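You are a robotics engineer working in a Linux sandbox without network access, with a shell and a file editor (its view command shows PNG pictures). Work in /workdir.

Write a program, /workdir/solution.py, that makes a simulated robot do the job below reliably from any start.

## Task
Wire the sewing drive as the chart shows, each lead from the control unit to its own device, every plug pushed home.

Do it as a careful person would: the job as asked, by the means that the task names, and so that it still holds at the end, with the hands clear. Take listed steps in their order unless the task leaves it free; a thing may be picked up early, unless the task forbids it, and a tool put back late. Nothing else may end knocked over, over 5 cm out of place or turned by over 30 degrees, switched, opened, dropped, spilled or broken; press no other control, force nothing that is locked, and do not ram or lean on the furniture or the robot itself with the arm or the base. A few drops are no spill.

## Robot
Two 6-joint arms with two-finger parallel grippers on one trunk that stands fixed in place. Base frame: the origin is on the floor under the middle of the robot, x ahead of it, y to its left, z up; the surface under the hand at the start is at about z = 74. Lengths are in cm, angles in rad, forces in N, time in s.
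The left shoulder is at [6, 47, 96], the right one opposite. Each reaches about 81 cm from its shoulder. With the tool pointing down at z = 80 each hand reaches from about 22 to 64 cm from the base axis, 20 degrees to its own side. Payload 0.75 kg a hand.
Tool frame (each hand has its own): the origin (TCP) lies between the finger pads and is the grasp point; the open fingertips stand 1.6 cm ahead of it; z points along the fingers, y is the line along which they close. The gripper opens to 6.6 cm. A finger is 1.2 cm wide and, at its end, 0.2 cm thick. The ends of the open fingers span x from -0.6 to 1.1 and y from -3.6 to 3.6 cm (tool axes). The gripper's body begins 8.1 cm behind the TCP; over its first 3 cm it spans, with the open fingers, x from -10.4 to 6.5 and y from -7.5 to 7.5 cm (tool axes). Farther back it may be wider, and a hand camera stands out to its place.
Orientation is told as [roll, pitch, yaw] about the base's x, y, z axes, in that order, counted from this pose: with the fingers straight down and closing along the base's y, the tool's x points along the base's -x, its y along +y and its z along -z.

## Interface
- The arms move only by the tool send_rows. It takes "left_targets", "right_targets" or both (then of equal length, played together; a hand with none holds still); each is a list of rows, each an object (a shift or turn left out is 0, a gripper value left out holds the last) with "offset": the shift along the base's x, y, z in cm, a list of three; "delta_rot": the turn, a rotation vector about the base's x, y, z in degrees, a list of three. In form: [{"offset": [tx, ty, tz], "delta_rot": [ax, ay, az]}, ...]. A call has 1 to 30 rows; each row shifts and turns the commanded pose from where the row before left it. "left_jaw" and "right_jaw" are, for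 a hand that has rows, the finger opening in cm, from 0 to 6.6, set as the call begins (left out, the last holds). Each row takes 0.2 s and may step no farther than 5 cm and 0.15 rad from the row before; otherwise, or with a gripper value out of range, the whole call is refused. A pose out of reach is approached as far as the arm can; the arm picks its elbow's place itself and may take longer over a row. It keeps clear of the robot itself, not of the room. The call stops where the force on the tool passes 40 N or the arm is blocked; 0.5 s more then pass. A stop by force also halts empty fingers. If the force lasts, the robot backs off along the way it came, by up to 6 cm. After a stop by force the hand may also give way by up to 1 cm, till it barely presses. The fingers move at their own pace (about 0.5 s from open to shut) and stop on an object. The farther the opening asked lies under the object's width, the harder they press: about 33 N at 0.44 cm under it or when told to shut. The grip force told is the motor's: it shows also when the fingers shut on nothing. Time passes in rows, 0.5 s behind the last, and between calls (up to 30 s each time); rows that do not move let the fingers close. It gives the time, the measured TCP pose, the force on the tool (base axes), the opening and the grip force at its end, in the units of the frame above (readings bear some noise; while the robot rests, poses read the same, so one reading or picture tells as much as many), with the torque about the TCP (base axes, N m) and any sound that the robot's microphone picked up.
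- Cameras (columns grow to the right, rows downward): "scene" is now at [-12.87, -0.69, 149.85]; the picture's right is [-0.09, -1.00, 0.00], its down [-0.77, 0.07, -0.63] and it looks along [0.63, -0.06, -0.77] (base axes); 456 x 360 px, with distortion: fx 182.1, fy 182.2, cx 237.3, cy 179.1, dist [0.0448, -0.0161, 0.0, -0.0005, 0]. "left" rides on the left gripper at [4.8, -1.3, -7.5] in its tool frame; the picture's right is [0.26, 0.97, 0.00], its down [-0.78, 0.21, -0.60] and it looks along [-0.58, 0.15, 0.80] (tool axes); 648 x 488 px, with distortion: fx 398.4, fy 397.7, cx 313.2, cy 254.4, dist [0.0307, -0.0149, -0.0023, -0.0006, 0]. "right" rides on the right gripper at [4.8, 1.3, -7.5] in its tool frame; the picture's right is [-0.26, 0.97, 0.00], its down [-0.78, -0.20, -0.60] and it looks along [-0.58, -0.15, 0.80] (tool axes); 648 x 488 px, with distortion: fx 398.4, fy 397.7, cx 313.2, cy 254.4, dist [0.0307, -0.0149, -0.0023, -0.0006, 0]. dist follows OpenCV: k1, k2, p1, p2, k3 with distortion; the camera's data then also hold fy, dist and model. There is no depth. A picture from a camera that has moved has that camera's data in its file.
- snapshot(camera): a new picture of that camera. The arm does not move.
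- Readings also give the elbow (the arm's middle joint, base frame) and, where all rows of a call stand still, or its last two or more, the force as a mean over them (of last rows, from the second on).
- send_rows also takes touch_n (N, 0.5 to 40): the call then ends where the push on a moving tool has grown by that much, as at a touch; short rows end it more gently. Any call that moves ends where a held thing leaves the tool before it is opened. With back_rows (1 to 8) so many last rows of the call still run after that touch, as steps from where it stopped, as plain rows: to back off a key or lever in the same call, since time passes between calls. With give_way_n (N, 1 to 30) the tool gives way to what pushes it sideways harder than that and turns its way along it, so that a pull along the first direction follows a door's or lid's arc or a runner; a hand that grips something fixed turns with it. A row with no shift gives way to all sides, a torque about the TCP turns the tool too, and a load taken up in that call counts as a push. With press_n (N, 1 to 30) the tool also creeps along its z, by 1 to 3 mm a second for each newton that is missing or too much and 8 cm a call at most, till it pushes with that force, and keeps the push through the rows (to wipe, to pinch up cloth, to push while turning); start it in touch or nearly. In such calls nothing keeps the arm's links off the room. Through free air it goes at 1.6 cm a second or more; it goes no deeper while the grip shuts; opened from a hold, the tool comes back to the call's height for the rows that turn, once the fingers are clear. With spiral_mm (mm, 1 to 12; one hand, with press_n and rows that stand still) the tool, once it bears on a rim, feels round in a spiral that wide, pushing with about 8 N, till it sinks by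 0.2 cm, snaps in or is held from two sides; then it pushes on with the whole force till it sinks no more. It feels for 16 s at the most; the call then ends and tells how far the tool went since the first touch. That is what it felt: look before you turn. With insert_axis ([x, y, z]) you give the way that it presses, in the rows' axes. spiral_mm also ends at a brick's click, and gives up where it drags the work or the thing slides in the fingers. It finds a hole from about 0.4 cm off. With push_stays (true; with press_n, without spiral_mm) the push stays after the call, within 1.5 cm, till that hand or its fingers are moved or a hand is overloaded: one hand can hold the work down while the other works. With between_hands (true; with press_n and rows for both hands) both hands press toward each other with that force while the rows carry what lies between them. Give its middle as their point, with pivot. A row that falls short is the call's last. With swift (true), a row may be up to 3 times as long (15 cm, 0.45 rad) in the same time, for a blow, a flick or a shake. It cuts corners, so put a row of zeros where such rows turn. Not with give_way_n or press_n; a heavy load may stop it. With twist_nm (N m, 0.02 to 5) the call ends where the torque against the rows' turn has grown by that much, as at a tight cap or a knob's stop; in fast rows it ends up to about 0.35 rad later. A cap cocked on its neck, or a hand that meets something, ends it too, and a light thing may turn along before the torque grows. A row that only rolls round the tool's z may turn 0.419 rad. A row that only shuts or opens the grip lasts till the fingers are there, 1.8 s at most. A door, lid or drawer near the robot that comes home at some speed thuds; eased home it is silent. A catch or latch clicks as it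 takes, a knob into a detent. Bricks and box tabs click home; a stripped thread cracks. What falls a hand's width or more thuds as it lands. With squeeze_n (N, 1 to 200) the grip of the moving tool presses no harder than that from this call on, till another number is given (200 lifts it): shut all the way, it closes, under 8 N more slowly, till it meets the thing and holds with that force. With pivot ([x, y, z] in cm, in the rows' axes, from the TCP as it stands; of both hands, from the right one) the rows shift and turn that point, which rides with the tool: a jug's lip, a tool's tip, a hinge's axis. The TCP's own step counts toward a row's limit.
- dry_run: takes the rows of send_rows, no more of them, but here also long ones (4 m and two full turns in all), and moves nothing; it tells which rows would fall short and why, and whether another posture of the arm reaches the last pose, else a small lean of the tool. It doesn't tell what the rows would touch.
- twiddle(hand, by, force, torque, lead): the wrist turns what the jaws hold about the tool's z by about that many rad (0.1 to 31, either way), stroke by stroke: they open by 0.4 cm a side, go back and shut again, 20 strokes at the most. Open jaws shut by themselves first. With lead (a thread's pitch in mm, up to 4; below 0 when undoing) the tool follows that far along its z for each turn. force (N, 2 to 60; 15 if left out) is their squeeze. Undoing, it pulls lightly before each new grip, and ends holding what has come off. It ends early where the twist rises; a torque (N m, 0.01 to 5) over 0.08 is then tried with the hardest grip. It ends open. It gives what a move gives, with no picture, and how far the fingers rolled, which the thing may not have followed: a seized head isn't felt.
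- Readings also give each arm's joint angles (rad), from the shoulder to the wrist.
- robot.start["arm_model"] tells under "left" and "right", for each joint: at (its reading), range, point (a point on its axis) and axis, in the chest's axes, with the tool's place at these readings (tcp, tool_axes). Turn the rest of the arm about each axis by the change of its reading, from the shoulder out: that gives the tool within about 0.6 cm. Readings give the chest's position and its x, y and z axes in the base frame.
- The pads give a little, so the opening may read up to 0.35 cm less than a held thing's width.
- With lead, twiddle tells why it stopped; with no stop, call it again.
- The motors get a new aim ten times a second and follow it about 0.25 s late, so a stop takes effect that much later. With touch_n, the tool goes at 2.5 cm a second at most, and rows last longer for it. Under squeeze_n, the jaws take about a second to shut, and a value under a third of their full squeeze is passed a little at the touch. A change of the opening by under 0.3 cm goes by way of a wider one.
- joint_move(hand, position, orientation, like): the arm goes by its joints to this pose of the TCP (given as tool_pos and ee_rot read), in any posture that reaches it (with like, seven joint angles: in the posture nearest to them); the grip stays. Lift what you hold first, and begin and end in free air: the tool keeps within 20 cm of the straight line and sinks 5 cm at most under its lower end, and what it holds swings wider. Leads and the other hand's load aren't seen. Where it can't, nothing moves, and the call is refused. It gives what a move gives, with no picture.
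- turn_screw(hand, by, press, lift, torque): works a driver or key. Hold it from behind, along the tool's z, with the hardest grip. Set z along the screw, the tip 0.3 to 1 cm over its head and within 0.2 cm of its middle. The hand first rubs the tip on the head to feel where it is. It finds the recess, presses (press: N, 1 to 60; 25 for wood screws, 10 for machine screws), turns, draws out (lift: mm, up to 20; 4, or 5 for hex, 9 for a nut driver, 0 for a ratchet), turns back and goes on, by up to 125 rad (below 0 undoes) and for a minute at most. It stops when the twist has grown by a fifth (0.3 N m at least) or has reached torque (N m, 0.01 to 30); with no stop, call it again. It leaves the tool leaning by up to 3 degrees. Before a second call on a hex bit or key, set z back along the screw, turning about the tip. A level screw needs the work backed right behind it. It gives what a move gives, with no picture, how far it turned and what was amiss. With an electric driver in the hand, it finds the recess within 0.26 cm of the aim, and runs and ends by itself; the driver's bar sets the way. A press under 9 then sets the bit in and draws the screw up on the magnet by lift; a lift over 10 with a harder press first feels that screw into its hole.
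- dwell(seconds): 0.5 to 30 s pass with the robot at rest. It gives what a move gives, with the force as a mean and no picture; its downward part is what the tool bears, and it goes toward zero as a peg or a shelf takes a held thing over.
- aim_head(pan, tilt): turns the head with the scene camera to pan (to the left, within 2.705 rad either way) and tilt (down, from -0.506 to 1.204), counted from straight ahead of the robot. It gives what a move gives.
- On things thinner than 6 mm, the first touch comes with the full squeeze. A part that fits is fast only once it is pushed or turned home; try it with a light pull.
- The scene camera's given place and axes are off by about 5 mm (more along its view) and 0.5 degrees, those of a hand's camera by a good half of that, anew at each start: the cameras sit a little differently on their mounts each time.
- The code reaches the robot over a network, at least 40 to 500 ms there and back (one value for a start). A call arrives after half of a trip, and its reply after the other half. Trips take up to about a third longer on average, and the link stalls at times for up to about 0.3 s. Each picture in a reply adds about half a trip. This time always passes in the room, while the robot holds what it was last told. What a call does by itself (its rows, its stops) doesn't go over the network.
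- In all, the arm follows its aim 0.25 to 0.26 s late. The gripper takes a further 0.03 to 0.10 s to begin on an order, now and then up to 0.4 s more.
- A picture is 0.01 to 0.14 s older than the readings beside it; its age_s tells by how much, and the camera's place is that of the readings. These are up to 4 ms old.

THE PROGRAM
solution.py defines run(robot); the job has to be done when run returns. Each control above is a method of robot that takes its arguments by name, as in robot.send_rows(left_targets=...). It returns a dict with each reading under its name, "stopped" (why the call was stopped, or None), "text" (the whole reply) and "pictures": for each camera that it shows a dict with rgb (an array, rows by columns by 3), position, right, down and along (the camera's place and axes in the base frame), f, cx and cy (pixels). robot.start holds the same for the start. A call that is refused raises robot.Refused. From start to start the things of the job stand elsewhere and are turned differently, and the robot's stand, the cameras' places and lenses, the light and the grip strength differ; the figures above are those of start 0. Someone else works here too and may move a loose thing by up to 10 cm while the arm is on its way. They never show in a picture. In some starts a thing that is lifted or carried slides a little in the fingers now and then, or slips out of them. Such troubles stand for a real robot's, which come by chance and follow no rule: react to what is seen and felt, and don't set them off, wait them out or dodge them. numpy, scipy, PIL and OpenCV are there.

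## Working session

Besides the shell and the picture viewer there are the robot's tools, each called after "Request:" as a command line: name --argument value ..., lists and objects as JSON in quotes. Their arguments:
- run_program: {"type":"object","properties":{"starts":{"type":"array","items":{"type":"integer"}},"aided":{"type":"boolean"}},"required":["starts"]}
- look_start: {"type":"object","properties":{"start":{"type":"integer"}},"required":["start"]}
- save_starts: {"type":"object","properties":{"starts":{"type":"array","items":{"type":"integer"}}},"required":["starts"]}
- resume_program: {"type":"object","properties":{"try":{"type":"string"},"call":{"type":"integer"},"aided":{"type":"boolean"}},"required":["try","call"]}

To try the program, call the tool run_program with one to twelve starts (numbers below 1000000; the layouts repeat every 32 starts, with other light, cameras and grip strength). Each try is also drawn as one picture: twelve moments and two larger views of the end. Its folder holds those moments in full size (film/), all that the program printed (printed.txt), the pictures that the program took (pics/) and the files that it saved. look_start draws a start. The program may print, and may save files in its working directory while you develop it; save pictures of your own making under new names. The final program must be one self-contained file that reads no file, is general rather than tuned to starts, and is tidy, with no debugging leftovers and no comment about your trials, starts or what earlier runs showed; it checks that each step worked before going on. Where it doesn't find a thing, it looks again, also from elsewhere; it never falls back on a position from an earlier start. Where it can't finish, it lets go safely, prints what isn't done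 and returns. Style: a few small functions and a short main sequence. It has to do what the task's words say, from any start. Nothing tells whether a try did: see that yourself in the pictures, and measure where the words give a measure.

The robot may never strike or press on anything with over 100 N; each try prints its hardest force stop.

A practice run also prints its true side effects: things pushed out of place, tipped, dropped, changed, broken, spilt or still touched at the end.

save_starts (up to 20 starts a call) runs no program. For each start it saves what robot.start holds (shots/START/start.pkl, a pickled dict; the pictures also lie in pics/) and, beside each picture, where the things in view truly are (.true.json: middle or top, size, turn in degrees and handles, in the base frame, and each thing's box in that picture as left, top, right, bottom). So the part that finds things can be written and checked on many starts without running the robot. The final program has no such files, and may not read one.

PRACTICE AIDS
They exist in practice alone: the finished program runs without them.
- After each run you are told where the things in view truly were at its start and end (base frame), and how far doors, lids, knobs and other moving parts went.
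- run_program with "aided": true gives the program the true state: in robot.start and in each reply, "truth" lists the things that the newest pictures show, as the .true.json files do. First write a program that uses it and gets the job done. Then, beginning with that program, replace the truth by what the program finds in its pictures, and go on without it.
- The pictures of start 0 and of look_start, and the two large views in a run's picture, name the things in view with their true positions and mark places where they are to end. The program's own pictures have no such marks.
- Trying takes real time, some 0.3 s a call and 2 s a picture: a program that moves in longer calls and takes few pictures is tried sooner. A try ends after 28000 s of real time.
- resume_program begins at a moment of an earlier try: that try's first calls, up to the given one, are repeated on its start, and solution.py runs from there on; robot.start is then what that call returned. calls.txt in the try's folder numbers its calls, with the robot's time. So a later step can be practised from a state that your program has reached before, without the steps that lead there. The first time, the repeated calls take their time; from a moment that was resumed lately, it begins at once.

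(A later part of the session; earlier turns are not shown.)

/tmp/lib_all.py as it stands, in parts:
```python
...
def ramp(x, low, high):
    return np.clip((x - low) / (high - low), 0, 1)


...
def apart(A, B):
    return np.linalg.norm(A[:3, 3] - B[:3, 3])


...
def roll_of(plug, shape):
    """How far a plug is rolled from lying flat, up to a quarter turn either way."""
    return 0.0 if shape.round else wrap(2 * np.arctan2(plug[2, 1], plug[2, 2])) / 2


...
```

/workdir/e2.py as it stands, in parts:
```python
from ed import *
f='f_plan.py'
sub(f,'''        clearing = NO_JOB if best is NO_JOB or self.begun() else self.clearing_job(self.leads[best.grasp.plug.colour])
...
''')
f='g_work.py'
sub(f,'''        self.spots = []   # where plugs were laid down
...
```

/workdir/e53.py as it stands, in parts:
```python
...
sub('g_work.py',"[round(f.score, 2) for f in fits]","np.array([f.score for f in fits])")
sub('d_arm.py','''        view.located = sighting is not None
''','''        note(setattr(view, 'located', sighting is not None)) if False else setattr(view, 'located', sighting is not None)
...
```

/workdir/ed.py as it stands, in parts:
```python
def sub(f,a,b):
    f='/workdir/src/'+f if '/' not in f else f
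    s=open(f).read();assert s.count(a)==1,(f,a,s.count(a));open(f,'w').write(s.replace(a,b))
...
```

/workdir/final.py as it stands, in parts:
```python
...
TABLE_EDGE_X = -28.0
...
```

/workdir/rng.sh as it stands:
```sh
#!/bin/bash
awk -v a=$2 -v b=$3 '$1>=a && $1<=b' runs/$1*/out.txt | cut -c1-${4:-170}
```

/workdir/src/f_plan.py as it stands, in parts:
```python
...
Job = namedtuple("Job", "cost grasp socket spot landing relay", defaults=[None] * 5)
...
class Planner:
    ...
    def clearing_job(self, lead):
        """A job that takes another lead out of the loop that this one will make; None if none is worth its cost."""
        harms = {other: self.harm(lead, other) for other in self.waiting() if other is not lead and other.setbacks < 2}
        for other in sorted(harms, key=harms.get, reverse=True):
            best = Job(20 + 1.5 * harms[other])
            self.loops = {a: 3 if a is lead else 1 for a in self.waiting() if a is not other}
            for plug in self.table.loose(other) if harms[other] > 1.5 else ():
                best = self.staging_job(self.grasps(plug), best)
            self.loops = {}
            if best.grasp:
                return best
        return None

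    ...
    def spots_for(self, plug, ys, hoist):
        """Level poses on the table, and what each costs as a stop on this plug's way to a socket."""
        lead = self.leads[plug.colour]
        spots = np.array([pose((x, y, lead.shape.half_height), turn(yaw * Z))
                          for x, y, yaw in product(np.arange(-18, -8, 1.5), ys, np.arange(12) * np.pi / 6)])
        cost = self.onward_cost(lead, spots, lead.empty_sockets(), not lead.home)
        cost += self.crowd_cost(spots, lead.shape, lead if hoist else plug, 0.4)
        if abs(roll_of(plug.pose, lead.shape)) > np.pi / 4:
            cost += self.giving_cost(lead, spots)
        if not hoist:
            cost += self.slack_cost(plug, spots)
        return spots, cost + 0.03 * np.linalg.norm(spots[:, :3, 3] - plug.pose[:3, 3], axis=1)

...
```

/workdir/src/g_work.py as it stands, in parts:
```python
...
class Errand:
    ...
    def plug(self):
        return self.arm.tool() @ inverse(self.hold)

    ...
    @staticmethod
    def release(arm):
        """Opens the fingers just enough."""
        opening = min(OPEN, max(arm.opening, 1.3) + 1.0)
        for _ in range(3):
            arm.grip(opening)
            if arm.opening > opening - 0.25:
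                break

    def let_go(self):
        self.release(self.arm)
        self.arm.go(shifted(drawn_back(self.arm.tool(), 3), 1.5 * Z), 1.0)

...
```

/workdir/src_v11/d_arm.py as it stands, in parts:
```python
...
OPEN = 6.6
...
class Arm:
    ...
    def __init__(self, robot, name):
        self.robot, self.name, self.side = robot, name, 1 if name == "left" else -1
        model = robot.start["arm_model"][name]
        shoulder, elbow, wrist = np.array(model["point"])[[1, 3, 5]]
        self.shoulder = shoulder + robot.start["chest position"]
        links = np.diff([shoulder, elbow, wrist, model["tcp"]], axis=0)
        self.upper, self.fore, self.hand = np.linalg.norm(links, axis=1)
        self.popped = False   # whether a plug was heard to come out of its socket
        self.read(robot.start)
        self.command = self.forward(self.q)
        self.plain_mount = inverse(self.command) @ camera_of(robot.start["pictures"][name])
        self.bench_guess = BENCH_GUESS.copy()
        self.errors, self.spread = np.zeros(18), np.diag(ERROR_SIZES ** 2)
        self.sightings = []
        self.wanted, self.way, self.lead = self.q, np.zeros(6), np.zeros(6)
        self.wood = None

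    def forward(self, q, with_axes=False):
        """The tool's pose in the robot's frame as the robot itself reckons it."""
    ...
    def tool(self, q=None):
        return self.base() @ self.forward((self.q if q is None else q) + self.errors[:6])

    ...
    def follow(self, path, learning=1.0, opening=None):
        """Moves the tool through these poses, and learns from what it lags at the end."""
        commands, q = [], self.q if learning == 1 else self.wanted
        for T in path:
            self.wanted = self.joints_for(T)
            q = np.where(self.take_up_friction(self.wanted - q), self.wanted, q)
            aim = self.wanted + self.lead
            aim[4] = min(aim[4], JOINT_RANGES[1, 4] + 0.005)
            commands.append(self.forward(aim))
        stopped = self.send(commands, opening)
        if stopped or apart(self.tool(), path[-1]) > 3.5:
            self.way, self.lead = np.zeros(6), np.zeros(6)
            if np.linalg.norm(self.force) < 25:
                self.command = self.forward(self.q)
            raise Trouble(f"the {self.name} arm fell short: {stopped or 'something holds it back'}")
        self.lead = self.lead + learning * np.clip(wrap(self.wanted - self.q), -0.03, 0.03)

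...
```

View /workdir/v/a.png

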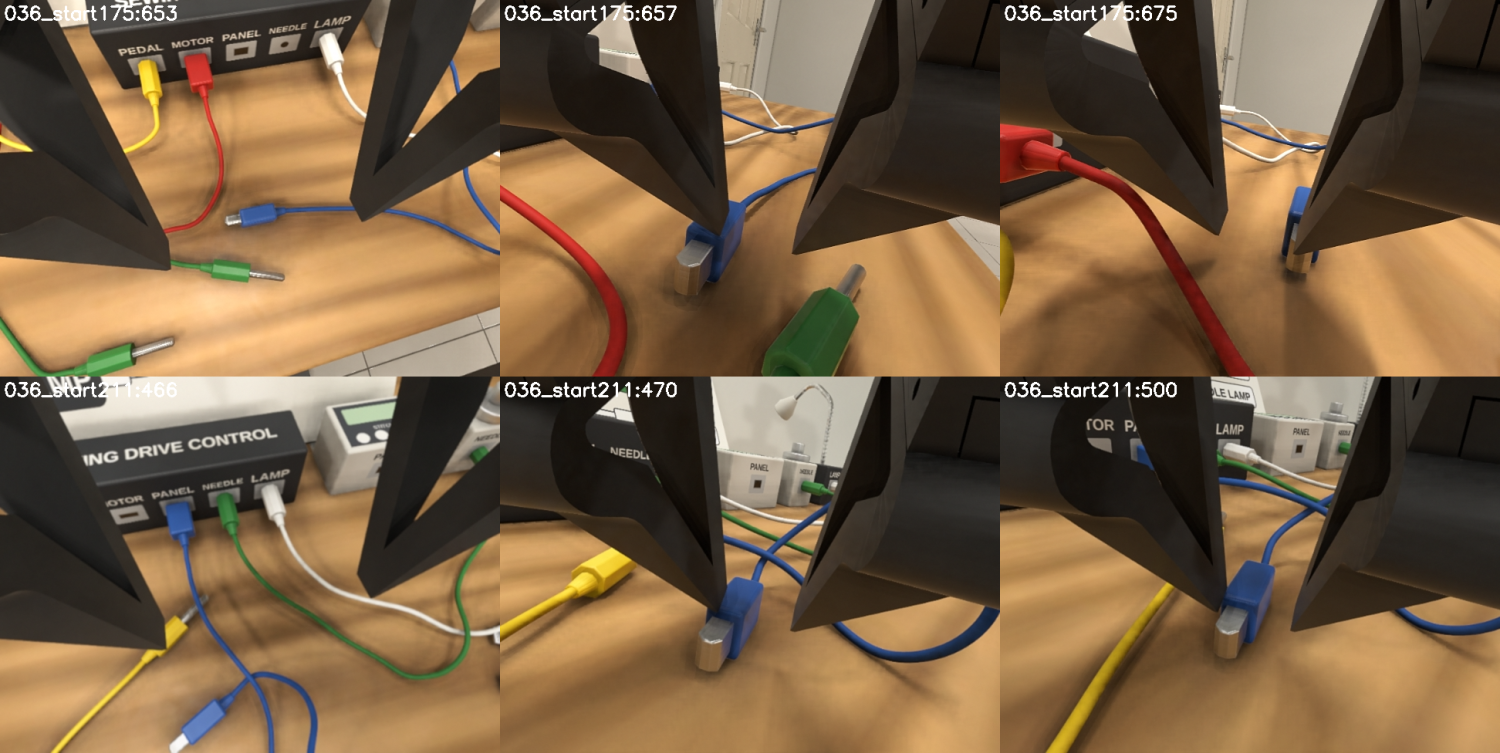

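```bash
cd /workdir; cat > e3.py <<'E'
from ed import *
f='f_plan.py'
sub(f,"best = Job(20 + 1.5 * harms[other])","best = Job(22 + 2 * harms[other])")
sub(f,'''        if abs(roll_of(plug.pose, lead.shape)) > np.pi / 4:
            cost += self.giving_cost''','''        cost += 4 * ramp(spots[:, 0, 3] - 8 * spots[:, 0, 0] - TABLE_EDGE_X, 7, 2)   # its cable may swing it outward
        if abs(roll_of(plug.pose, lead.shape)) > np.pi / 4:
            cost += self.giving_cost''')
f='g_work.py'
sub(f,'''    def release(arm):
        """Opens the fingers just enough."""
        opening = min(OPEN, max(arm.opening, 1.3) + 1.0)''','''    def release(arm, width=1.3):
        """Opens the fingers just enough for a plug that may turn between them to this width."""
        opening = min(OPEN, max(arm.opening, width) + 1.0)''')
sub(f,'''        self.release(self.arm)
''','''        self.release(self.arm, 2 * self.shape.half_width - 0.15)
''')
f='d_arm.py'
sub(f,'''        if stopped or apart(self.tool(), path[-1]) > 3.5:
            self.way, self.lead = np.zeros(6), np.zeros(6)
            if np.linalg.norm(self.force) < 25:
''','''        self.misses = self.misses + 1 if not stopped and apart(self.tool(), path[-1]) > 3.5 else 0
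        if stopped or self.misses:
            self.way, self.lead = np.zeros(6), np.zeros(6)
            if self.misses > 1 and np.linalg.norm(self.force) < 25:   # the robot's command is not the one kept here
''')
sub(f,'''        self.wood = None

    def forward''','''        self.misses = 0   # how many moves in a row have ended far from their goals
        self.wood = None

    def forward''')
E
python e3.py; python build.py;  R=($(ls -d runs/029* runs/030* runs/034_start4? runs/034_start5? | sed 's/runs.//')); (python t62.py ${R[@]:0:11} > /tmp/o.txt &) ; python t62.py ${R[@]:11} > /tmp/n.txt; sleep 15; cat /tmp/o.txt /tmp/n.txt
```

```text
1987 lines, longest 120
029_start65 14 buried 0 cost 83 12s b4 r R R B B y Y Y W W g G G 
029_start66 16 buried 0 cost 115 11s b w r R R g G G y Y Y W W B b B 
029_start68 15 buried 0 cost 115 9s b r R R g G G y Y Y W W B b B 
029_start69 14 buried 0 cost 66 8s r g G G b B B R R y Y Y W W 
029_start72 15 buried 0 cost 99 12s y r g G G B b B Y Y w W W R R 
029_start73 15 buried 0 cost 96 9s r4 w b B B R R y Y Y W W g G G 
029_start78 14 buried 0 cost 68 9s b B B y Y Y W W g G G r R R 
029_start79 15 buried 1 cost 128 10s g Y y Y r7 b B B w7 W W R! R G G 
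030_start64 14 buried 0 cost 75 8s y W W b B B g G G r R R Y8 Y 
030_start67 13 buried 0 cost 66 6s b B B y Y Y W W G G r R R 
030_start70 15 buried 0 cost 84 8s w b B B y Y Y W W g G G r R R 
030_start71 13 buried 0 cost 58 6s B B y Y Y W W r R R g G G 
030_start74 15 buried 0 cost 91 11s y W W b y Y Y B B r R R g G G 
030_start75 16 buried 0 cost 140 10s y Y Y w W W r b B b B G g G R R 
030_start76 14 buried 0 cost 79 13s w B B g y Y Y G G W W r R R 
030_start77 15 buried 0 cost 87 14s b w r R R y Y Y g G G W8 W B B 
034_start48 11 buried 0 cost 39 8s G G B5 B R R y Y Y W W 
034_start49 15 buried 0 cost 112 9s b B B g y Y Y W W g G G R r R 
034_start50 14 buried 0 cost 82 8s B b B y Y Y W W r R R g G G 
034_start51 14 buried 0 cost 100 7s y W W g G G b B B Y Y R r R 
034_start52 15 buried 0 cost 89 9s w b B B g G G y Y Y W W R r R 
034_start53 14 buried 0 cost 75 7s y W W g G G b B B Y Y r R R 
```

Request:
run_program --starts '[192,195,198,203,206,207,208,209,210,243,212,213]' --aided true

```text
start 192: the program ran to its end; ended at 1322 s after 622 calls; force stops 0; side effects: none; picture: runs/038_start192/film.png
truly, at the start (base frame, cm): yellow lead middle [39.9, -23.2, 74.3]; yellow plug middle [36.1, -36.6, 74.7], turned 172.0 degrees; yellow plug middle [39.9, -37.1, 74.7], turned 172.0 degrees; red lead middle [32.7, -40.9, 74.3]; red plug middle [25.5, -30.2, 74.7], turned 25.0 degrees; red plug middle [28.9, -28.6, 74.7], turned 25.0 degrees; blue lead middle [45.7, 16.1, 74.3]; blue plug middle [42.0, 4.8, 74.7], turned 147.0 degrees; blue plug middle [45.2, 2.7, 74.7], turned 147.0 degrees; green lead middle [32.2, 25.0, 74.3]; green plug middle [28.0, 38.3, 74.7], turned 10.0 degrees; green plug middle [31.8, 39.0, 74.7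], turned 10.0 degrees; white lead middle [31.1, -18.2, 74.3]; white plug middle [37.5, -7.0, 74.7], turned -38.0 degrees; white plug middle [40.5, -9.3, 74.7], turned -38.0 degrees; wiring chart middle [64.9, -11.5, 87.3], turned -90.0 degrees
truly, at the end (base frame, cm): yellow lead middle [35.6, 15.1, 75.4]; yellow plug middle [46.9, 1.4, 77.2], turned -90.0 degrees; yellow plug middle [46.9, 30.0, 77.2], turned -90.0 degrees; red lead middle [34.2, 7.3, 76.6]; red plug middle [45.9, 15.5, 77.2], turned -90.0 degrees; red plug middle [45.9, -2.8, 77.2], turned 90.0 degrees; blue lead middle [38.6, -20.8, 76.2]; blue plug middle [46.1, -27.0, 77.2], turned -90.0 degrees; blue plug middle [46.1, -7.0, 77.2], turned 90.0 degrees; green lead middle [37.1, -24.7, 75.6]; green plug middle [46.9, -37.5, 77.2], turned -90.0 degrees; green plug middle [47.0, -11.2, 77.2], turned -90.0 degrees; white lead middle [37.2, -31.2, 75.7]; white plug middle [45.9, -15.4, 77.2], turned 89.0 degrees; white plug middle [45.8, -46.5, 77.2], turned -90.0 degrees
all plugs are home

start 195: the program ran to its end; ended at 1240 s after 731 calls; force stops 2, the hardest at 40 N; side effects: none; picture: runs/038_start195/film.png
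truly, at the start (base frame, cm): yellow lead middle [48.4, -23.1, 74.3]; yellow plug middle [46.0, -36.6, 74.7], turned 172.0 degrees; yellow plug middle [49.7, -37.1, 74.7], turned 172.0 degrees; red lead middle [32.1, -34.4, 74.3]; red plug middle [28.6, -21.9, 74.7], turned 7.0 degrees; red plug middle [32.4, -21.5, 74.7], turned 7.0 degrees; blue lead middle [47.3, 29.6, 74.3]; blue plug middle [41.0, 18.0, 74.7], turned 160.0 degrees; blue plug middle [44.6, 16.7, 74.7], turned 160.0 degrees; green lead middle [38.7, 26.7, 74.3]; green plug middle [36.2, 39.8, 74.7], turned 15.0 degrees; green plug middle [39.9, 40.8, 74.7], turned 15.0 degrees; white lead middle [36.2, -6.9, 74.3]; white plug middle [28.8, 3.7, 74.7], turned 26.0 degrees; white plug middle [32.3, 5.4, 74.7], turned 26.0 degrees
truly, at the end (base frame, cm): yellow lead middle [40.9, 20.1, 76.1]; yellow plug middle [51.9, 35.0, 77.2], turned -90.0 degrees; yellow plug middle [51.9, 6.4, 77.2], turned 89.0 degrees; red lead middle [39.2, 10.5, 75.0]; red plug middle [50.9, 20.5, 77.1], turned -90.0 degrees; red plug middle [50.9, 2.2, 77.2], turned -91.0 degrees; blue lead middle [39.1, -12.1, 75.4]; blue plug middle [51.0, -22.0, 77.2], turned -90.0 degrees; green lead middle [45.1, -18.3, 76.5]; green plug middle [51.9, -6.2, 77.2], turned 90.0 degrees; green plug middle [51.9, -32.5, 77.2], turned 89.0 degrees; white lead middle [41.2, -25.9, 75.4]; white plug middle [50.8, -10.5, 77.2], turned -87.0 degrees; white plug middle [50.9, -41.5, 77.2], turned -91.0 degrees
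the green plug sits too awkwardly in the fingers
all plugs are home

start 198: the program ran to its end; ended at 1247 s after 713 calls; force stops 0; side effects: none; picture: runs/038_start198/film.png
truly, at the start (base frame, cm): yellow lead middle [47.8, -17.7, 74.4]; yellow plug middle [44.4, -31.0, 74.7], turned 177.0 degrees; yellow plug middle [48.1, -31.7, 74.7], turned 178.0 degrees; red lead middle [33.8, -40.5, 74.3]; red plug middle [32.3, -27.7, 74.7], turned -1.0 degrees; red plug middle [36.1, -27.8, 74.7], turned -2.0 degrees; blue lead middle [41.5, 30.8, 74.3]; blue plug middle [39.9, 17.8, 74.7], turned -179.0 degrees; blue plug middle [43.7, 17.8, 74.7], turned -179.0 degrees; green lead middle [26.9, 12.1, 74.2]; green plug middle [28.7, 25.9, 74.7], turned -15.0 degrees; green plug middle [32.4, 24.9, 74.7], turned -15.0 degrees; white lead middle [43.5, -14.3, 74.3]; white plug middle [38.7, -2.0, 74.7], turned 13.0 degrees; white plug middle [42.2, -1.6, 74.7], turned 13.0 degrees; wiring chart middle [69.9, -6.5, 87.3], turned -90.0 degrees
truly, at the end (base frame, cm): yellow lead middle [43.2, 20.6, 75.7]; yellow plug middle [51.9, 35.0, 77.2], turned -90.0 degrees; yellow plug middle [51.9, 6.4, 77.2], turned -90.0 degrees; red lead middle [40.8, 11.5, 75.1]; red plug middle [50.9, 2.3, 77.2], turned -93.0 degrees; red plug middle [50.9, 20.5, 77.2], turned -90.0 degrees; blue lead middle [39.2, -11.6, 75.0]; blue plug middle [51.1, -22.0, 77.2], turned -90.0 degrees; blue plug middle [51.1, -2.0, 77.2], turned -89.0 degrees; green lead middle [40.4, -18.6, 75.2]; green plug middle [51.9, -6.2, 77.2], turned -94.0 degrees; green plug middle [52.0, -32.5, 77.2], turned -91.0 degrees; white lead middle [42.8, -25.9, 75.4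]; white plug middle [50.8, -41.5, 77.2], turned -90.0 degrees
all plugs are home

start 203: the program ran to its end; ended at 1334 s after 730 calls; force stops 0; side effects: none; picture: runs/038_start203/film.png
truly, at the start (base frame, cm): yellow lead middle [45.2, -3.4, 74.3]; yellow plug middle [46.4, -15.0, 74.7], turned 163.0 degrees; yellow plug middle [50.0, -16.0, 74.7], turned 163.0 degrees; red lead middle [35.8, -23.9, 74.3]; red plug middle [32.0, -11.5, 74.7], turned 9.0 degrees; red plug middle [35.8, -10.9, 74.7], turned 9.0 degrees; blue lead middle [44.7, 28.7, 74.3]; blue plug middle [38.0, 17.4, 74.7], turned 158.0 degrees; blue plug middle [41.5, 15.9, 74.7], turned 158.0 degrees; green lead middle [33.0, 31.8, 74.3]; green plug middle [33.4, 45.7, 74.7], turned -9.0 degrees; green plug middle [37.1, 45.1, 74.7], turned -9.0 degrees; white lead middle [47.6, -4.2, 74.6]; white plug middle [41.2, 6.1, 74.7], turned 32.0 degrees; white plug middle [44.4, 8.1, 74.7], turned 32.0 degrees; wiring chart middle [69.2, 4.3, 87.3], turned -89.0 degrees
truly, at the end (base frame, cm): yellow lead middle [41.0, 29.5, 76.4]; yellow plug middle [51.9, 45.0, 77.2], turned 93.0 degrees; red lead middle [39.4, 20.7, 75.6]; red plug middle [50.9, 12.2, 77.2], turned 90.0 degrees; red plug middle [50.9, 30.5, 77.1], turned -90.0 degrees; blue lead middle [39.3, -1.8, 75.7]; green lead middle [44.6, -9.8, 76.8]; white lead middle [41.3, -15.8, 75.1]; white plug middle [51.0, -31.5, 77.2], turned -90.0 degrees
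all plugs are home

start 206: the program ran to its end; ended at 1506 s after 711 calls; force stops 0; side effects: none; picture: runs/038_start206/film.png
truly, at the start (base frame, cm): yellow lead middle [39.5, -35.4, 74.3]; yellow plug middle [36.4, -49.0, 74.7], turned 175.0 degrees; yellow plug middle [40.2, -49.3, 74.7], turned 175.0 degrees; red lead middle [25.9, -39.8, 74.3]; red plug middle [28.2, -27.1, 74.7], turned -2.0 degrees; blue lead middle [36.9, 24.2, 74.3]; blue plug middle [35.9, 11.1, 74.7], turned -176.0 degrees; blue plug middle [39.7, 11.4, 74.7], turned -176.0 degrees; green lead middle [25.6, 12.8, 74.3]; green plug middle [25.8, 26.7, 74.7], turned -8.0 degrees; green plug middle [29.5, 26.2, 74.7], turned -8.0 degrees; white lead middle [37.0, -15.4, 74.3]; white plug middle [32.4, -3.2, 74.7], turned 12.0 degrees; white plug middle [36.2, -2.4, 74.7], turned 12.0 degrees; wiring chart middle [65.1, -10.6, 87.3], turned -89.0 degrees
truly, at the end (base frame, cm): yellow lead middle [35.8, 15.5, 75.9]; yellow plug middle [47.0, 30.0, 77.2], turned 90.0 degrees; yellow plug middle [46.9, 1.4, 77.2], turned 90.0 degrees; red lead middle [35.9, 6.6, 75.3]; red plug middle [45.8, -2.8, 77.2], turned -90.0 degrees; red plug middle [45.8, 15.5, 77.2], turned -90.0 degrees; blue lead middle [35.8, -17.2, 75.7]; blue plug middle [46.1, -26.9, 77.2], turned 89.0 degrees; blue plug middle [46.1, -7.0, 77.2], turned 91.0 degrees; green lead middle [34.9, -24.6, 76.0]; green plug middle [46.9, -11.2, 77.2], turned -89.0 degrees; green plug middle [46.9, -37.5, 77.2], turned -90.0 degrees; white lead middle [38.4, -30.9, 76.9]; white plug middle [45.9, -46.5, 77.2], turned 90.0 degrees; white plug middle [46.0, -15.4, 77.2], turned -89.0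 degrees
the fingers did not close squarely on the red plug alone
all plugs are home

start 207: the program ran to its end; ended at 1281 s after 690 calls; force stops 0; side effects: none; picture: runs/038_start207/film.png
truly, at the start (base frame, cm): yellow lead middle [36.5, -34.6, 74.3]; yellow plug middle [38.5, -48.4, 74.7], turned -163.0 degrees; yellow plug middle [42.1, -47.2, 74.7], turned -168.0 degrees; red lead middle [39.7, -34.6, 74.3]; red plug middle [39.1, -21.8, 74.7], turned -6.0 degrees; red plug middle [41.6, -21.8, 74.7], turned -1.0 degrees; blue lead middle [34.6, 11.7, 74.3]; blue plug middle [28.0, 0.7, 74.7], turned 163.0 degrees; blue plug middle [31.5, -1.3, 74.7], turned 156.0 degrees; green lead middle [35.8, 14.4, 74.5]; green plug middle [33.0, 28.6, 74.7], turned 1.0 degrees; green plug middle [39.8, 27.8, 74.7], turned -1.0 degrees; white lead middle [30.1, -20.4, 74.3]; white plug middle [33.1, -7.8, 74.7], turned -21.0 degrees; white plug middle [36.6, -9.1, 74.7], turned -22.0 degrees; wiring chart middle [64.9, -16.5, 87.3], turned -90.0 degrees
truly, at the end (base frame, cm): yellow lead middle [39.1, 10.8, 76.3]; yellow plug middle [46.9, -3.6, 77.2], turned -90.0 degrees; yellow plug middle [46.9, 25.0, 77.2], turned 90.0 degrees; red lead middle [35.8, 1.3, 76.2]; red plug middle [45.9, 10.5, 77.2], turned 90.0 degrees; red plug middle [45.9, -7.8, 77.2], turned 90.0 degrees; blue lead middle [35.9, -22.3, 75.8]; blue plug middle [46.1, -31.9, 77.1], turned 89.0 degrees; blue plug middle [46.0, -12.0, 77.2], turned 91.0 degrees; green lead middle [35.6, -30.7, 76.2]; green plug middle [47.0, -42.5, 77.2], turned 90.0 degrees; green plug middle [47.0, -16.2, 77.2], turned 90.0 degrees; white lead middle [36.9,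 -36.2, 75.7]; white plug middle [46.0, -51.5, 77.1], turned 97.0 degrees; white plug middle [45.9, -20.4, 77.2], turned -90.0 degrees
all plugs are home

start 208: the program ran to its end; ended at 942 s after 585 calls; force stops 0; side effects: none; picture: runs/038_start208/film.png
truly, at the start (base frame, cm): yellow lead middle [35.3, -33.4, 74.4]; yellow plug middle [35.4, -47.3, 74.7], turned -172.0 degrees; yellow plug middle [39.2, -46.8, 74.7], turned -172.0 degrees; red lead middle [31.7, -51.9, 74.3]; red plug middle [32.6, -39.0, 74.7], turned 5.0 degrees; blue lead middle [33.6, 11.5, 74.3]; blue plug middle [33.4, -1.9, 74.7], turned -166.0 degrees; blue plug middle [37.1, -0.9, 74.7], turned -166.0 degrees; green lead middle [28.8, 4.4, 74.3]; green plug middle [27.9, 18.2, 74.7], turned 31.0 degrees; white lead middle [30.5, -19.0, 74.4]; wiring chart middle [64.9, -16.5, 87.3], turned -90.0 degrees
truly, at the end (base frame, cm): yellow lead middle [35.8, 10.6, 76.0]; yellow plug middle [47.0, 25.0, 77.2], turned 91.0 degrees; yellow plug middle [46.9, -3.6, 77.2], turned 89.0 degrees; red lead middle [35.6, 1.3, 75.2]; red plug middle [45.9, -7.8, 77.2], turned -91.0 degrees; red plug middle [45.9, 10.4, 77.1], turned -89.0 degrees; blue lead middle [38.4, -25.1, 76.7]; blue plug middle [46.1, -32.0, 77.2], turned -90.0 degrees; blue plug middle [46.1, -12.0, 77.2], turned 91.0 degrees; green lead middle [36.8, -29.4, 75.5]; green plug middle [46.9, -42.5, 77.2], turned -90.0 degrees; green plug middle [46.9, -16.2, 77.2], turned 90.0 degrees; white lead middle [36.3, -35.7, 76.4]; white plug middle [46.0, -51.5, 77.2], turned 91.0 degrees; white plug middle [45.9, -20.4, 77.2], turned 91.0 degrees
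the white plug sits too awkwardly in the fingers
all plugs are home

start 209: the program ran to its end; ended at 1518 s after 824 calls; force stops 0; side effects: none; picture: runs/038_start209/film.png
truly, at the start (base frame, cm): yellow lead middle [42.9, -19.5, 74.3]; yellow plug middle [44.0, -33.4, 74.7], turned -168.0 degrees; yellow plug middle [47.8, -32.6, 74.7], turned -168.0 degrees; red lead middle [34.5, -48.0, 74.3]; red plug middle [32.8, -35.2, 74.7], turned 0.0 degrees; red plug middle [36.6, -35.3, 74.7], turned -1.0 degrees; blue lead middle [40.0, 26.9, 74.3]; blue plug middle [41.9, 15.0, 74.7], turned -157.0 degrees; blue plug middle [44.6, 13.8, 74.7], turned -169.0 degrees; green lead middle [36.5, 23.5, 74.5]; green plug middle [42.2, 35.5, 75.0], turned -41.0 degrees; green plug middle [46.8, 34.0, 74.8], turned -33.0 degrees; white lead middle [33.4, -16.6, 74.3]; white plug middle [36.7, -4.1, 74.7], turned -23.0 degrees; white plug middle [40.2, -5.6, 74.7], turned -23.0 degrees; wiring chart middle [69.6, -11.5, 87.3], turned -91.0 degrees
truly, at the end (base frame, cm): yellow lead middle [40.8, 15.5, 75.1]; yellow plug middle [51.9, 1.4, 77.2], turned -90.0 degrees; yellow plug middle [51.9, 30.0, 77.2], turned -89.0 degrees; red lead middle [40.9, 7.1, 75.4]; red plug middle [50.9, -2.7, 77.2], turned -91.0 degrees; red plug middle [50.8, 15.5, 77.3], turned -90.0 degrees; blue lead middle [40.5, -17.3, 76.5]; blue plug middle [51.0, -7.0, 77.2], turned -89.0 degrees; blue plug middle [51.1, -27.0, 77.2], turned 90.0 degrees; green lead middle [41.4, -26.3, 76.9]; green plug middle [51.9, -11.2, 77.2], turned 90.0 degrees; green plug middle [51.9, -37.5, 77.2], turned -90.0 degrees; white lead middle [42.2, -29.9, 76.6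]; white plug middle [50.9, -15.4, 77.2], turned -90.0 degrees; white plug middle [50.9, -46.5, 77.2], turned 89.0 degrees
the right arm fell short: stopped in row 10 (right hand): the held thing left the tool; the commanded pose is now the measured one
the fingers did not close squarely on the red plug alone
all plugs are home

start 210: the program ran to its end; ended at 1091 s after 669 calls; force stops 0; side effects: none; picture: runs/038_start210/film.png
truly, at the start (base frame, cm): yellow lead middle [49.3, -18.3, 74.3]; yellow plug middle [43.6, -29.9, 74.7], turned 143.0 degrees; yellow plug middle [46.7, -32.2, 74.7], turned 143.0 degrees; red lead middle [30.0, -35.4, 74.3]; red plug middle [30.7, -22.5, 74.7], turned -12.0 degrees; red plug middle [34.4, -23.3, 74.7], turned -12.0 degrees; blue lead middle [38.1, 27.1, 74.3]; blue plug middle [44.5, 15.7, 74.7], turned -143.0 degrees; blue plug middle [47.5, 18.0, 74.7], turned -142.0 degrees; green lead middle [33.0, 36.0, 74.4]; green plug middle [37.9, 49.1, 74.7], turned -27.0 degrees; green plug middle [41.2, 47.2, 74.7], turned -29.0 degrees; white lead middle [34.9, -3.1, 74.3]; white plug middle [33.5, 9.8, 74.7], turned -2.0 degrees; white plug middle [37.3, 9.7, 74.7], turned -2.0 degrees; wiring chart middle [69.9, -1.5, 87.3], turned -90.0 degrees
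truly, at the end (base frame, cm): yellow lead middle [42.4, 23.9, 75.7]; yellow plug middle [52.0, 40.0, 77.2], turned -90.0 degrees; red lead middle [39.3, 15.0, 74.9]; red plug middle [50.8, 25.4, 77.2], turned -89.0 degrees; red plug middle [50.9, 7.2, 77.2], turned -92.0 degrees; blue lead middle [39.0, -7.8, 75.7]; blue plug middle [51.0, -17.0, 77.3], turned -91.0 degrees; blue plug middle [51.1, 2.9, 77.2], turned -88.0 degrees; green lead middle [41.1, -15.1, 76.1]; green plug middle [51.9, -27.5, 77.2], turned 90.0 degrees; green plug middle [51.8, -1.2, 77.2], turned -90.0 degrees; white lead middle [41.3, -20.4, 75.8]; white plug middle [50.9, -36.4, 77.3], turned -91.0 degrees
all plugs are home

start 243: the program ran to its end; ended at 1176 s after 653 calls; force stops 1, the hardest at 40 N; side effects: none; picture: runs/038_start243/film.png
truly, at the start (base frame, cm): yellow lead middle [41.4, -29.7, 74.3]; yellow plug middle [45.4, -43.1, 74.7], turned -154.0 degrees; yellow plug middle [48.8, -41.4, 74.7], turned -155.0 degrees; red lead middle [33.5, -49.2, 74.3]; red plug middle [36.2, -36.6, 74.7], turned -21.0 degrees; red plug middle [39.7, -37.9, 74.7], turned -21.0 degrees; blue lead middle [51.3, 22.1, 74.3]; blue plug middle [52.5, 12.4, 74.7], turned 152.0 degrees; blue plug middle [55.8, 10.6, 74.7], turned 152.0 degrees; green lead middle [48.9, 19.7, 74.4]; green plug middle [45.0, 32.0, 74.7], turned 28.0 degrees; green plug middle [48.3, 33.8, 74.7], turned 28.0 degrees; white lead middle [40.1, -16.9, 74.4]; white plug middle [40.1, -3.8, 74.7], turned -6.0 degrees; white plug middle [44.2, -4.7, 74.7], turned -12.0 degrees; wiring chart middle [74.3, -16.1, 87.3], turned -89.0 degrees
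truly, at the end (base frame, cm): yellow lead middle [46.2, 11.6, 76.8]; yellow plug middle [56.9, 25.0, 77.2], turned 92.0 degrees; red lead middle [46.9, 3.6, 75.8]; red plug middle [55.8, -7.7, 77.2], turned -91.0 degrees; red plug middle [55.9, 10.5, 77.2], turned -90.0 degrees; blue lead middle [44.9, -25.2, 75.7]; blue plug middle [56.1, -32.0, 77.2], turned -90.0 degrees; blue plug middle [56.1, -12.0, 77.2], turned -90.0 degrees; green lead middle [45.8, -29.1, 75.5]; green plug middle [56.9, -42.5, 77.2], turned -90.0 degrees; white lead middle [46.7, -35.4, 76.6]; white plug middle [55.9, -51.5, 77.2], turned 92.0 degrees
all plugs are home

start 212: the program ran to its end; ended at 1250 s after 670 calls; force stops 1, the hardest at 42 N; side effects: none; picture: runs/038_start212/film.png
truly, at the start (base frame, cm): yellow lead middle [44.1, -35.2, 74.4]; yellow plug middle [47.2, -48.9, 74.7], turned -158.0 degrees; yellow plug middle [50.7, -47.5, 74.7], turned -159.0 degrees; red lead middle [31.1, -44.5, 74.3]; red plug middle [30.8, -31.6, 74.7], turned -7.0 degrees; red plug middle [34.5, -32.0, 74.7], turned -7.0 degrees; blue lead middle [48.2, 18.5, 74.4]; blue plug middle [43.9, 6.8, 74.7], turned 172.0 degrees; blue plug middle [47.3, 4.8, 74.7], turned 167.0 degrees; green lead middle [43.9, 25.9, 74.3]; green plug middle [38.8, 39.0, 74.7], turned 14.0 degrees; green plug middle [42.6, 39.7, 74.7], turned 12.0 degrees; white lead middle [40.8, -22.8, 74.4]; white plug middle [39.6, -9.7, 74.7], turned -5.0 degrees; white plug middle [43.6, -10.3, 74.7], turned 1.0 degrees
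truly, at the end (base frame, cm): yellow lead middle [41.0, 16.5, 75.5]; yellow plug middle [52.0, 30.0, 77.2], turned 90.0 degrees; yellow plug middle [51.9, 1.4, 77.2], turned 90.0 degrees; red lead middle [43.5, 5.0, 75.7]; red plug middle [50.9, 15.5, 77.2], turned 91.0 degrees; red plug middle [50.9, -2.8, 77.2], turned -89.0 degrees; blue lead middle [40.9, -19.6, 76.6]; blue plug middle [51.1, -7.0, 77.2], turned -90.0 degrees; blue plug middle [51.1, -27.0, 77.2], turned 92.0 degrees; green lead middle [40.9, -24.1, 76.9]; green plug middle [52.0, -37.5, 77.2], turned -90.0 degrees; green plug middle [51.9, -11.2, 77.2], turned 90.0 degrees; white lead middle [41.6, -31.1, 76.3]; white plug middle [51.0, -46.5, 77.2], turned 89.0 degrees; white plug middle [50.9, -15.4, 77.2], turned -89.0 degrees
the fingers did not close squarely on the yellow plug alone
the right arm fell short: stopped in row 1 (right hand): the force on the tool passed its limit at 42 N (the readings are from after the stop); the commanded pose is now the measured one
all plugs are home

start 213: the program ran to its end; ended at 1193 s after 682 calls; force stops 1, the hardest at 40 N; side effects: none; picture: runs/038_start213/film.png
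truly, at the start (base frame, cm): yellow lead middle [37.3, -27.5, 74.3]; yellow plug middle [38.6, -41.5, 74.7], turned -162.0 degrees; yellow plug middle [42.2, -40.3, 74.7], turned -162.0 degrees; red lead middle [34.7, -39.3, 74.3]; red plug middle [29.4, -27.5, 74.7], turned 15.0 degrees; red plug middle [33.1, -26.5, 74.7], turned 15.0 degrees; blue lead middle [49.1, 26.0, 74.4]; blue plug middle [46.0, 13.7, 74.7], turned 165.0 degrees; blue plug middle [49.7, 12.8, 74.7], turned 165.0 degrees; green lead middle [42.3, 28.0, 74.3]; green plug middle [34.5, 39.5, 74.7], turned 26.0 degrees; green plug middle [37.9, 41.2, 74.7], turned 26.0 degrees; white lead middle [47.0, -14.1, 74.3]; white plug middle [44.2, -2.0, 74.7], turned 17.0 degrees; white plug middle [47.8, -0.9, 74.7], turned 17.0 degrees; wiring chart middle [69.2, -6.3, 87.3], turned -87.0 degrees
truly, at the end (base frame, cm): yellow lead middle [40.8, 20.8, 75.6]; yellow plug middle [51.9, 35.0, 77.2], turned 90.0 degrees; yellow plug middle [51.9, 6.4, 77.2], turned -90.0 degrees; red lead middle [39.6, 10.3, 75.7]; red plug middle [50.9, 2.2, 77.2], turned 90.0 degrees; red plug middle [50.9, 20.5, 77.2], turned -91.0 degrees; blue lead middle [39.1, -10.7, 76.2]; blue plug middle [51.0, -2.0, 77.2], turned 91.0 degrees; blue plug middle [51.0, -22.0, 77.2], turned 90.0 degrees; green lead middle [40.2, -19.2, 75.6]; green plug middle [51.9, -6.2, 77.2], turned -90.0 degrees; green plug middle [52.0, -32.5, 77.2], turned -90.0 degrees; white lead middle [41.3, -24.8, 76.4]; white plug middle [50.9, -10.4, 77.2], turned -90.0 degrees; white plug middle [50.8, -41.5, 77.3], turned 96.0 degrees
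the fingers did not close squarely on the blue plug alone
all plugs are home
```

```bash
cd /workdir; python t60.py 038; python t63.py 038; for d in runs/038*; do echo $d $(grep -c JOB $d/out.txt); done | tr '\n' ' '
```

```text
0 0.5 n 1 hoists 0 events 0
0.5 0.7 n 4 hoists 2 events 0
0.7 0.85 n 5 hoists 3 events 0
0.85 1 n 10 hoists 5 events 0
1 1.15 n 11 hoists 7 events 0
1.15 1.3 n 20 hoists 14 events 0
1.3 1.6 n 30 hoists 16 events 1
1.6 99 n 101 hoists 62 events 0
038_start209 595 red [(1.44, 'b'), (1.71, 'y')] -17.7 2.7  0.1 -0.10  ['SLIP']
spot round stage+hoist 27 disp pct [0.9 2.5 4.5 6.7] x min [-19.9 -18.6 -18.  -17.7 -17.4 -17.2]
spot round  2 disp pct [0.9 1.3 1.5 1.6] x min [-18.  -17.1]
spot flat stage+hoist 20 disp pct [2.  3.6 6.1 6.3] x min [-22.3 -18.6 -18.3 -17.7 -16.6 -16.5]
spot flat  10 disp pct [0.9 4.1 6.5 7.8] x min [-18.  -17.7 -17.1 -16.8 -13.9 -13.8]
land round stage+hoist 27 disp pct [2.4 4.3 6.1 7.6] x min [-19.9 -19.8 -19.  -18.4 -18.3 -18.3]
land round  36 disp pct [ 3.9  5.1  7.2 11.4] x min [-22.  -21.1 -19.2 -19.2 -18.6 -18.3]
land flat stage+hoist 20 disp pct [3.5 4.8 6.1 7.6] x min [-18.6 -18.3 -18.  -17.7 -17.4 -17.2]
land flat  25 disp pct [2.6 3.9 7.4 8.5] x min [-20.7 -20.7 -20.1 -19.8 -19.5 -19.5]
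038_start213 104 r green land spot None land (-12.0, -26.0, -69.0) -> (-14.5, -12.1, -69.0) 1
runs/038_start192 14 runs/038_start195 17 runs/038_start198 16 runs/038_start203 17 runs/038_start206 17 runs/038_start207 19 runs/038_start208 13 runs/038_start209 21 runs/038_start210 15 runs/038_start212 17 runs/038_start213 16 runs/038_start243 17 
```

```bash
cd /workdir; for s in 195 243 212 213; do echo == $s; n=$(grep -m1 "passed its limit" runs/038_start$s/out.txt | cut -d' ' -f1); grep -E "JOB" runs/038_start$s/out.txt | awk -v n=$n '$1<n' | tail -1 | cut -c1-200; ./rng.sh 038_start$s $((n-8)) $((n+9)) 130 | grep -v "plugs\|CHECK"; done
```

```text
== 195
545 JOB right green cost 9.0 grasp 6.6 -0.95 pitch 0  lean 0.0   crossed from (-13.2 -0.7 0.8 yaw -50)  spot False landing (-17.0 -36.0 0.8 yaw -75) to -4.20
584   push 3.36 [-1.44  0.26 -0.11 -0.11  0.06 -0.1 ] [-21.  -11.5   6. ] None False
585   push 3.58 [-1.44  0.25 -0.11 -0.23  0.29 -0.05] [-21.3 -12.9   6.9] None False
586   push 5.92 [-1.33  0.26 -0.11 -0.17  0.17 -0.22] [-24.5 -12.9   5. ] None False
587   push 5.84 [-1.26  0.28 -0.13 -0.17  0.06 -0.33] [-13.8  -5.8   4.2] None False
588   push 6.53 [-1.21  0.3  -0.14 -0.11 -0.11 -0.45] [-13.7  -6.2   4.6] None False
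589   push 7.70 [-1.21  0.3  -0.14 -0.11 -0.11 -0.33] [-20.9  -9.1   6. ] None False
590   push 10.20 [-1.18  0.31 -0.15 -0.17 -0.22 -0.45] [-22.5 -10.1   4.9] None False
591   push 11.88 [-1.08  0.32 -0.14 -0.29 -0.4  -0.34] [-33.4 -15.4   7.6] None False
592    TEXT stopped in row 1 (right hand): the force on the tool passed its limit at 40 N (the readings are from after the stop); 
592   push 12.09 [-1.01  0.3  -0.17 -0.29 -0.51 -0.22] [ 4.   1.9 -0.4] stopped False
593    TEXT stopped in row 2 (right hand): the force on the tool passed its limit at 40 N (the readings are from after the stop); 
593   push 9.09 [-1.    0.3  -0.16 -0.88 -0.23  0.17] [1.5 0.4 0.8] stopped False
595    look right False (-3.5 -4.4 3.9 yaw 179) jump [ 0.02 -0.01  0.02 -0.06  0.09  0.01] rt 727
595 hold fit False 0.72 [-0.17 -0.05 -0.01 -0.11 -9.08 -0.27] vs truth [ 1.91 -0.06 -0.09] pitch -6.8 yaw 2.8 1.38
596   pull 2.00 [-1.23 -0.01  0.3  -1.72 -4.72 -2.85] [-12.   -8.5  -7.9] None False
597   pull 3.85 [-1.23 -0.13  0.51 -1.82 -3.15 -1.75] [-10.3  -9.3  -7.4] None False
598   pull 6.35 [-1.25 -0.14  0.51 -1.77 -2.24 -1.12] [-6.1 -5.8 -8. ] None False
599   pull 8.35 [-1.31 -0.15  0.53 -1.87 -1.17 -0.87] [-5.9 -8.5 -6.3] None False
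600   pull 9.11 [-1.35 -0.19  0.52 -1.89 -0.95 -0.59] [ 0.3 -5.9 -8.5] None False
601   pull 10.72 [-1.48 -0.22  0.56 -1.79 -0.72 -0.03] [ 5.9 -1.2 -8.3] None False
== 243
428 JOB left yellow cost 8.4 grasp 2.0 -0.55 pitch 40  lean 0.0    from (-11.2 2.6 0.8 yaw -69)  spot False landing (-17.0 40.0 0.8 yaw 75) to 8.40
477   push 11.03 [-1.27  0.17  0.05  1.46 -0.56 -0.52] [-18.   10.1   2.7] None False
478   push 12.77 [-1.24  0.14  0.01  1.49 -0.67 -0.57] [-19.3   8.9   1.5] None False
479   push 14.47 [-1.17  0.13  0.03  1.6  -0.52 -0.69] [-25.  13.   3.] None False
480   push 15.33 [-1.09  0.11  0.06  1.61 -0.58 -0.52] [-26.4  15.9   2.9] None False
481   push 15.77 [-1.07  0.11  0.06  1.71 -0.61 -0.62] [-26.4  13.1   3.5] None False
482    TEXT stopped in row 1 (left hand): the arm was blocked; the commanded pose is now the measured one
482   push 17.77 [-1.05  0.1   0.07  1.15 -0.58  0.04] [ 4.6 -6.5 -1.3] stopped False
483   push 14.77 [-0.54  0.06  0.09  1.71 -0.06  0.06] [-29.4  18.4   1.4] None False
484   push 11.77 [-0.17  0.03  0.09  1.94  0.3   0.26] [-25.6  16.7   3.3] None False
485    TEXT stopped in row 1 (left hand): the force on the tool passed its limit at 40 N (the readings are from after the stop); t
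485   push 8.77 [ 0.01 -0.03  0.01  2.14  0.78  0.56] [  8.9 -13.3  -0.6] stopped True
487    look left True (-2.8 8.7 4.6 yaw -164) jump [0.01 0.02 0.05 0.03 0.1  0.04] rt 630
487 hold fit True 0.86 [-0.02  0.01 -0.   -0.01 -0.48 -0.31] vs truth [ 2.84 -0.07 -0.06] pitch -0.6 yaw -0.3 1.35
490    look left True (-4.4 8.9 8.5 yaw -164) jump [ 0.03  0.01  0.04  0.06  0.08 -0.08] rt 633
490 home fit yellow 8.40 0.65 [ 0.04  0.03 -0.02  9.85 -1.41  0.92] vs truth [ 2.79 -0.1  -0.05] pitch -2.5 yaw -1.8
491 HOME yellow 8.40 PEEK done [ 16. -20.  -7.] y(0.3 8.3 3.2 y-180 t89) y(-20.0 39.5 0.8 y-128 t90)
493    look left True (-17.9 37.1 20.2 yaw 179) jump [-0.04 -0.03  0.08 -0.01  0.15 -0.01] rt 636
493 JOB left yellow cost 0.3 grasp 0.1 -0.10 pitch 20  lean 0.0    from (-22.0 38.4 0.8 yaw 50)  spot False landing False to 37.00
== 212
204 JOB right red cost 20.3 grasp 2.3 -0.10 pitch 35  lean 0.0   crossed from (-21.7 -24.6 0.7 yaw 80)  spot False landing (-12.0 -24.0 0.7 yaw -96) to 4.20
202    look right True (-4.9 -26.1 18.0 yaw 179) jump [ 0.05  0.04  0.03  0.05 -0.02 -0.05] rt 287
204    look right True (-23.0 -23.0 18.5 yaw -179) jump [-0.02  0.02 -0.04 -0.08 -0.04 -0.01] rt 292
204 JOB right red cost 20.3 grasp 2.3 -0.10 pitch 35  lean 0.0   crossed from (-21.7 -24.6 0.7 yaw 80)  spot False landing (-12.0 
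206    look right True (-23.0 -25.8 4.6 yaw -100) jump [-0.03 -0.01 -0.02  0.09  0.06 -0.07] rt 297
206 hover fit 0.84 [-0.01  0.08 -0.06 -0.41 -0.09  2.86] roll 0 vs truth [ 0.04 -0.07 -0.06] pitch 0.4 yaw -0.1
208    TEXT stopped in row 1 (right hand): the force on the tool passed its limit at 42 N (the readings are from after the stop); 
208 TROUBLE the right arm fell short: stopped in row 1 (right hand): the force on the tool passed its limit at 42 N (the readings 
213    look right False (-24.2 -25.5 17.7 yaw 179) jump [ 0.05  0.04  0.03 -0.12 -0.02  0.05] rt 305
216    look left True (-19.5 12.9 16.3 yaw -179) jump [ 0.04 -0.03  0.04 -0.17  0.01  0.06] rt 311
216 JOB right yellow cost 19.4 grasp 5.9 0.35 pitch -14  lean 0.0    from (-4.9 -31.9 0.8 yaw -80)  spot (-18.0 10.9 0.8 yaw 180) 
== 213
374 JOB right blue cost 20.4 grasp 11.0 -0.55 pitch 40 back lean 0.5   crossed from (-11.5 -26.3 1.7 yaw -84) roll 40 spot (-9.0 -20.0 0.7 yaw -59) landing False to None
374    look right True (-13.6 -22.3 18.0 yaw -179) jump [-0.01 -0.02  0.    0.05  0.   -0.  ] rt 494
374 JOB right blue cost 20.4 grasp 11.0 -0.55 pitch 40 back lean 0.5   crossed from (-11.5 -26.3 1.7 yaw -84) roll 40 spot (-9.0 -
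376    look right True (-13.6 -25.3 6.2 yaw -90) jump [ 0.03  0.03 -0.    0.12  0.08  0.16] rt 497
376 hover fit 0.79 [-0.06 -0.06 -0.01  0.05 -0.69 -0.07] roll 41 vs truth [-0.79 -0.75  0.42] pitch 1.7 yaw -21.0
380 down [-0.05 -0.01 -0.02 -0.33 -0.11  0.45]
381    TEXT stopped in row 1 (right hand): the force on the tool passed its limit at 40 N (the readings are from after the stop); 
381 width 0.80
381 TROUBLE the fingers did not close squarely on the blue plug alone
386    look right True (-14.2 -22.1 17.5 yaw 176) jump [ 0.04  0.04  0.    0.07  0.06 -0.03] rt 511
386 JOB right blue cost 0.6 grasp 0.6 -0.55 pitch 10  lean 0.0    from (-8.2 -25.2 0.7 yaw -40)  spot False landing False to -20.0
388    look right False (-8.8 -25.0 4.9 yaw 138) jump [-0.02 -0.01 -0.01 -0.04 -0.    0.09] rt 513
388 hover fit 0.93 [-0.06  0.1   0.08  0.96  0.87 -4.69] roll 0 vs truth [-0.81  0.47  0.08] pitch 1.3 yaw -3.3
```

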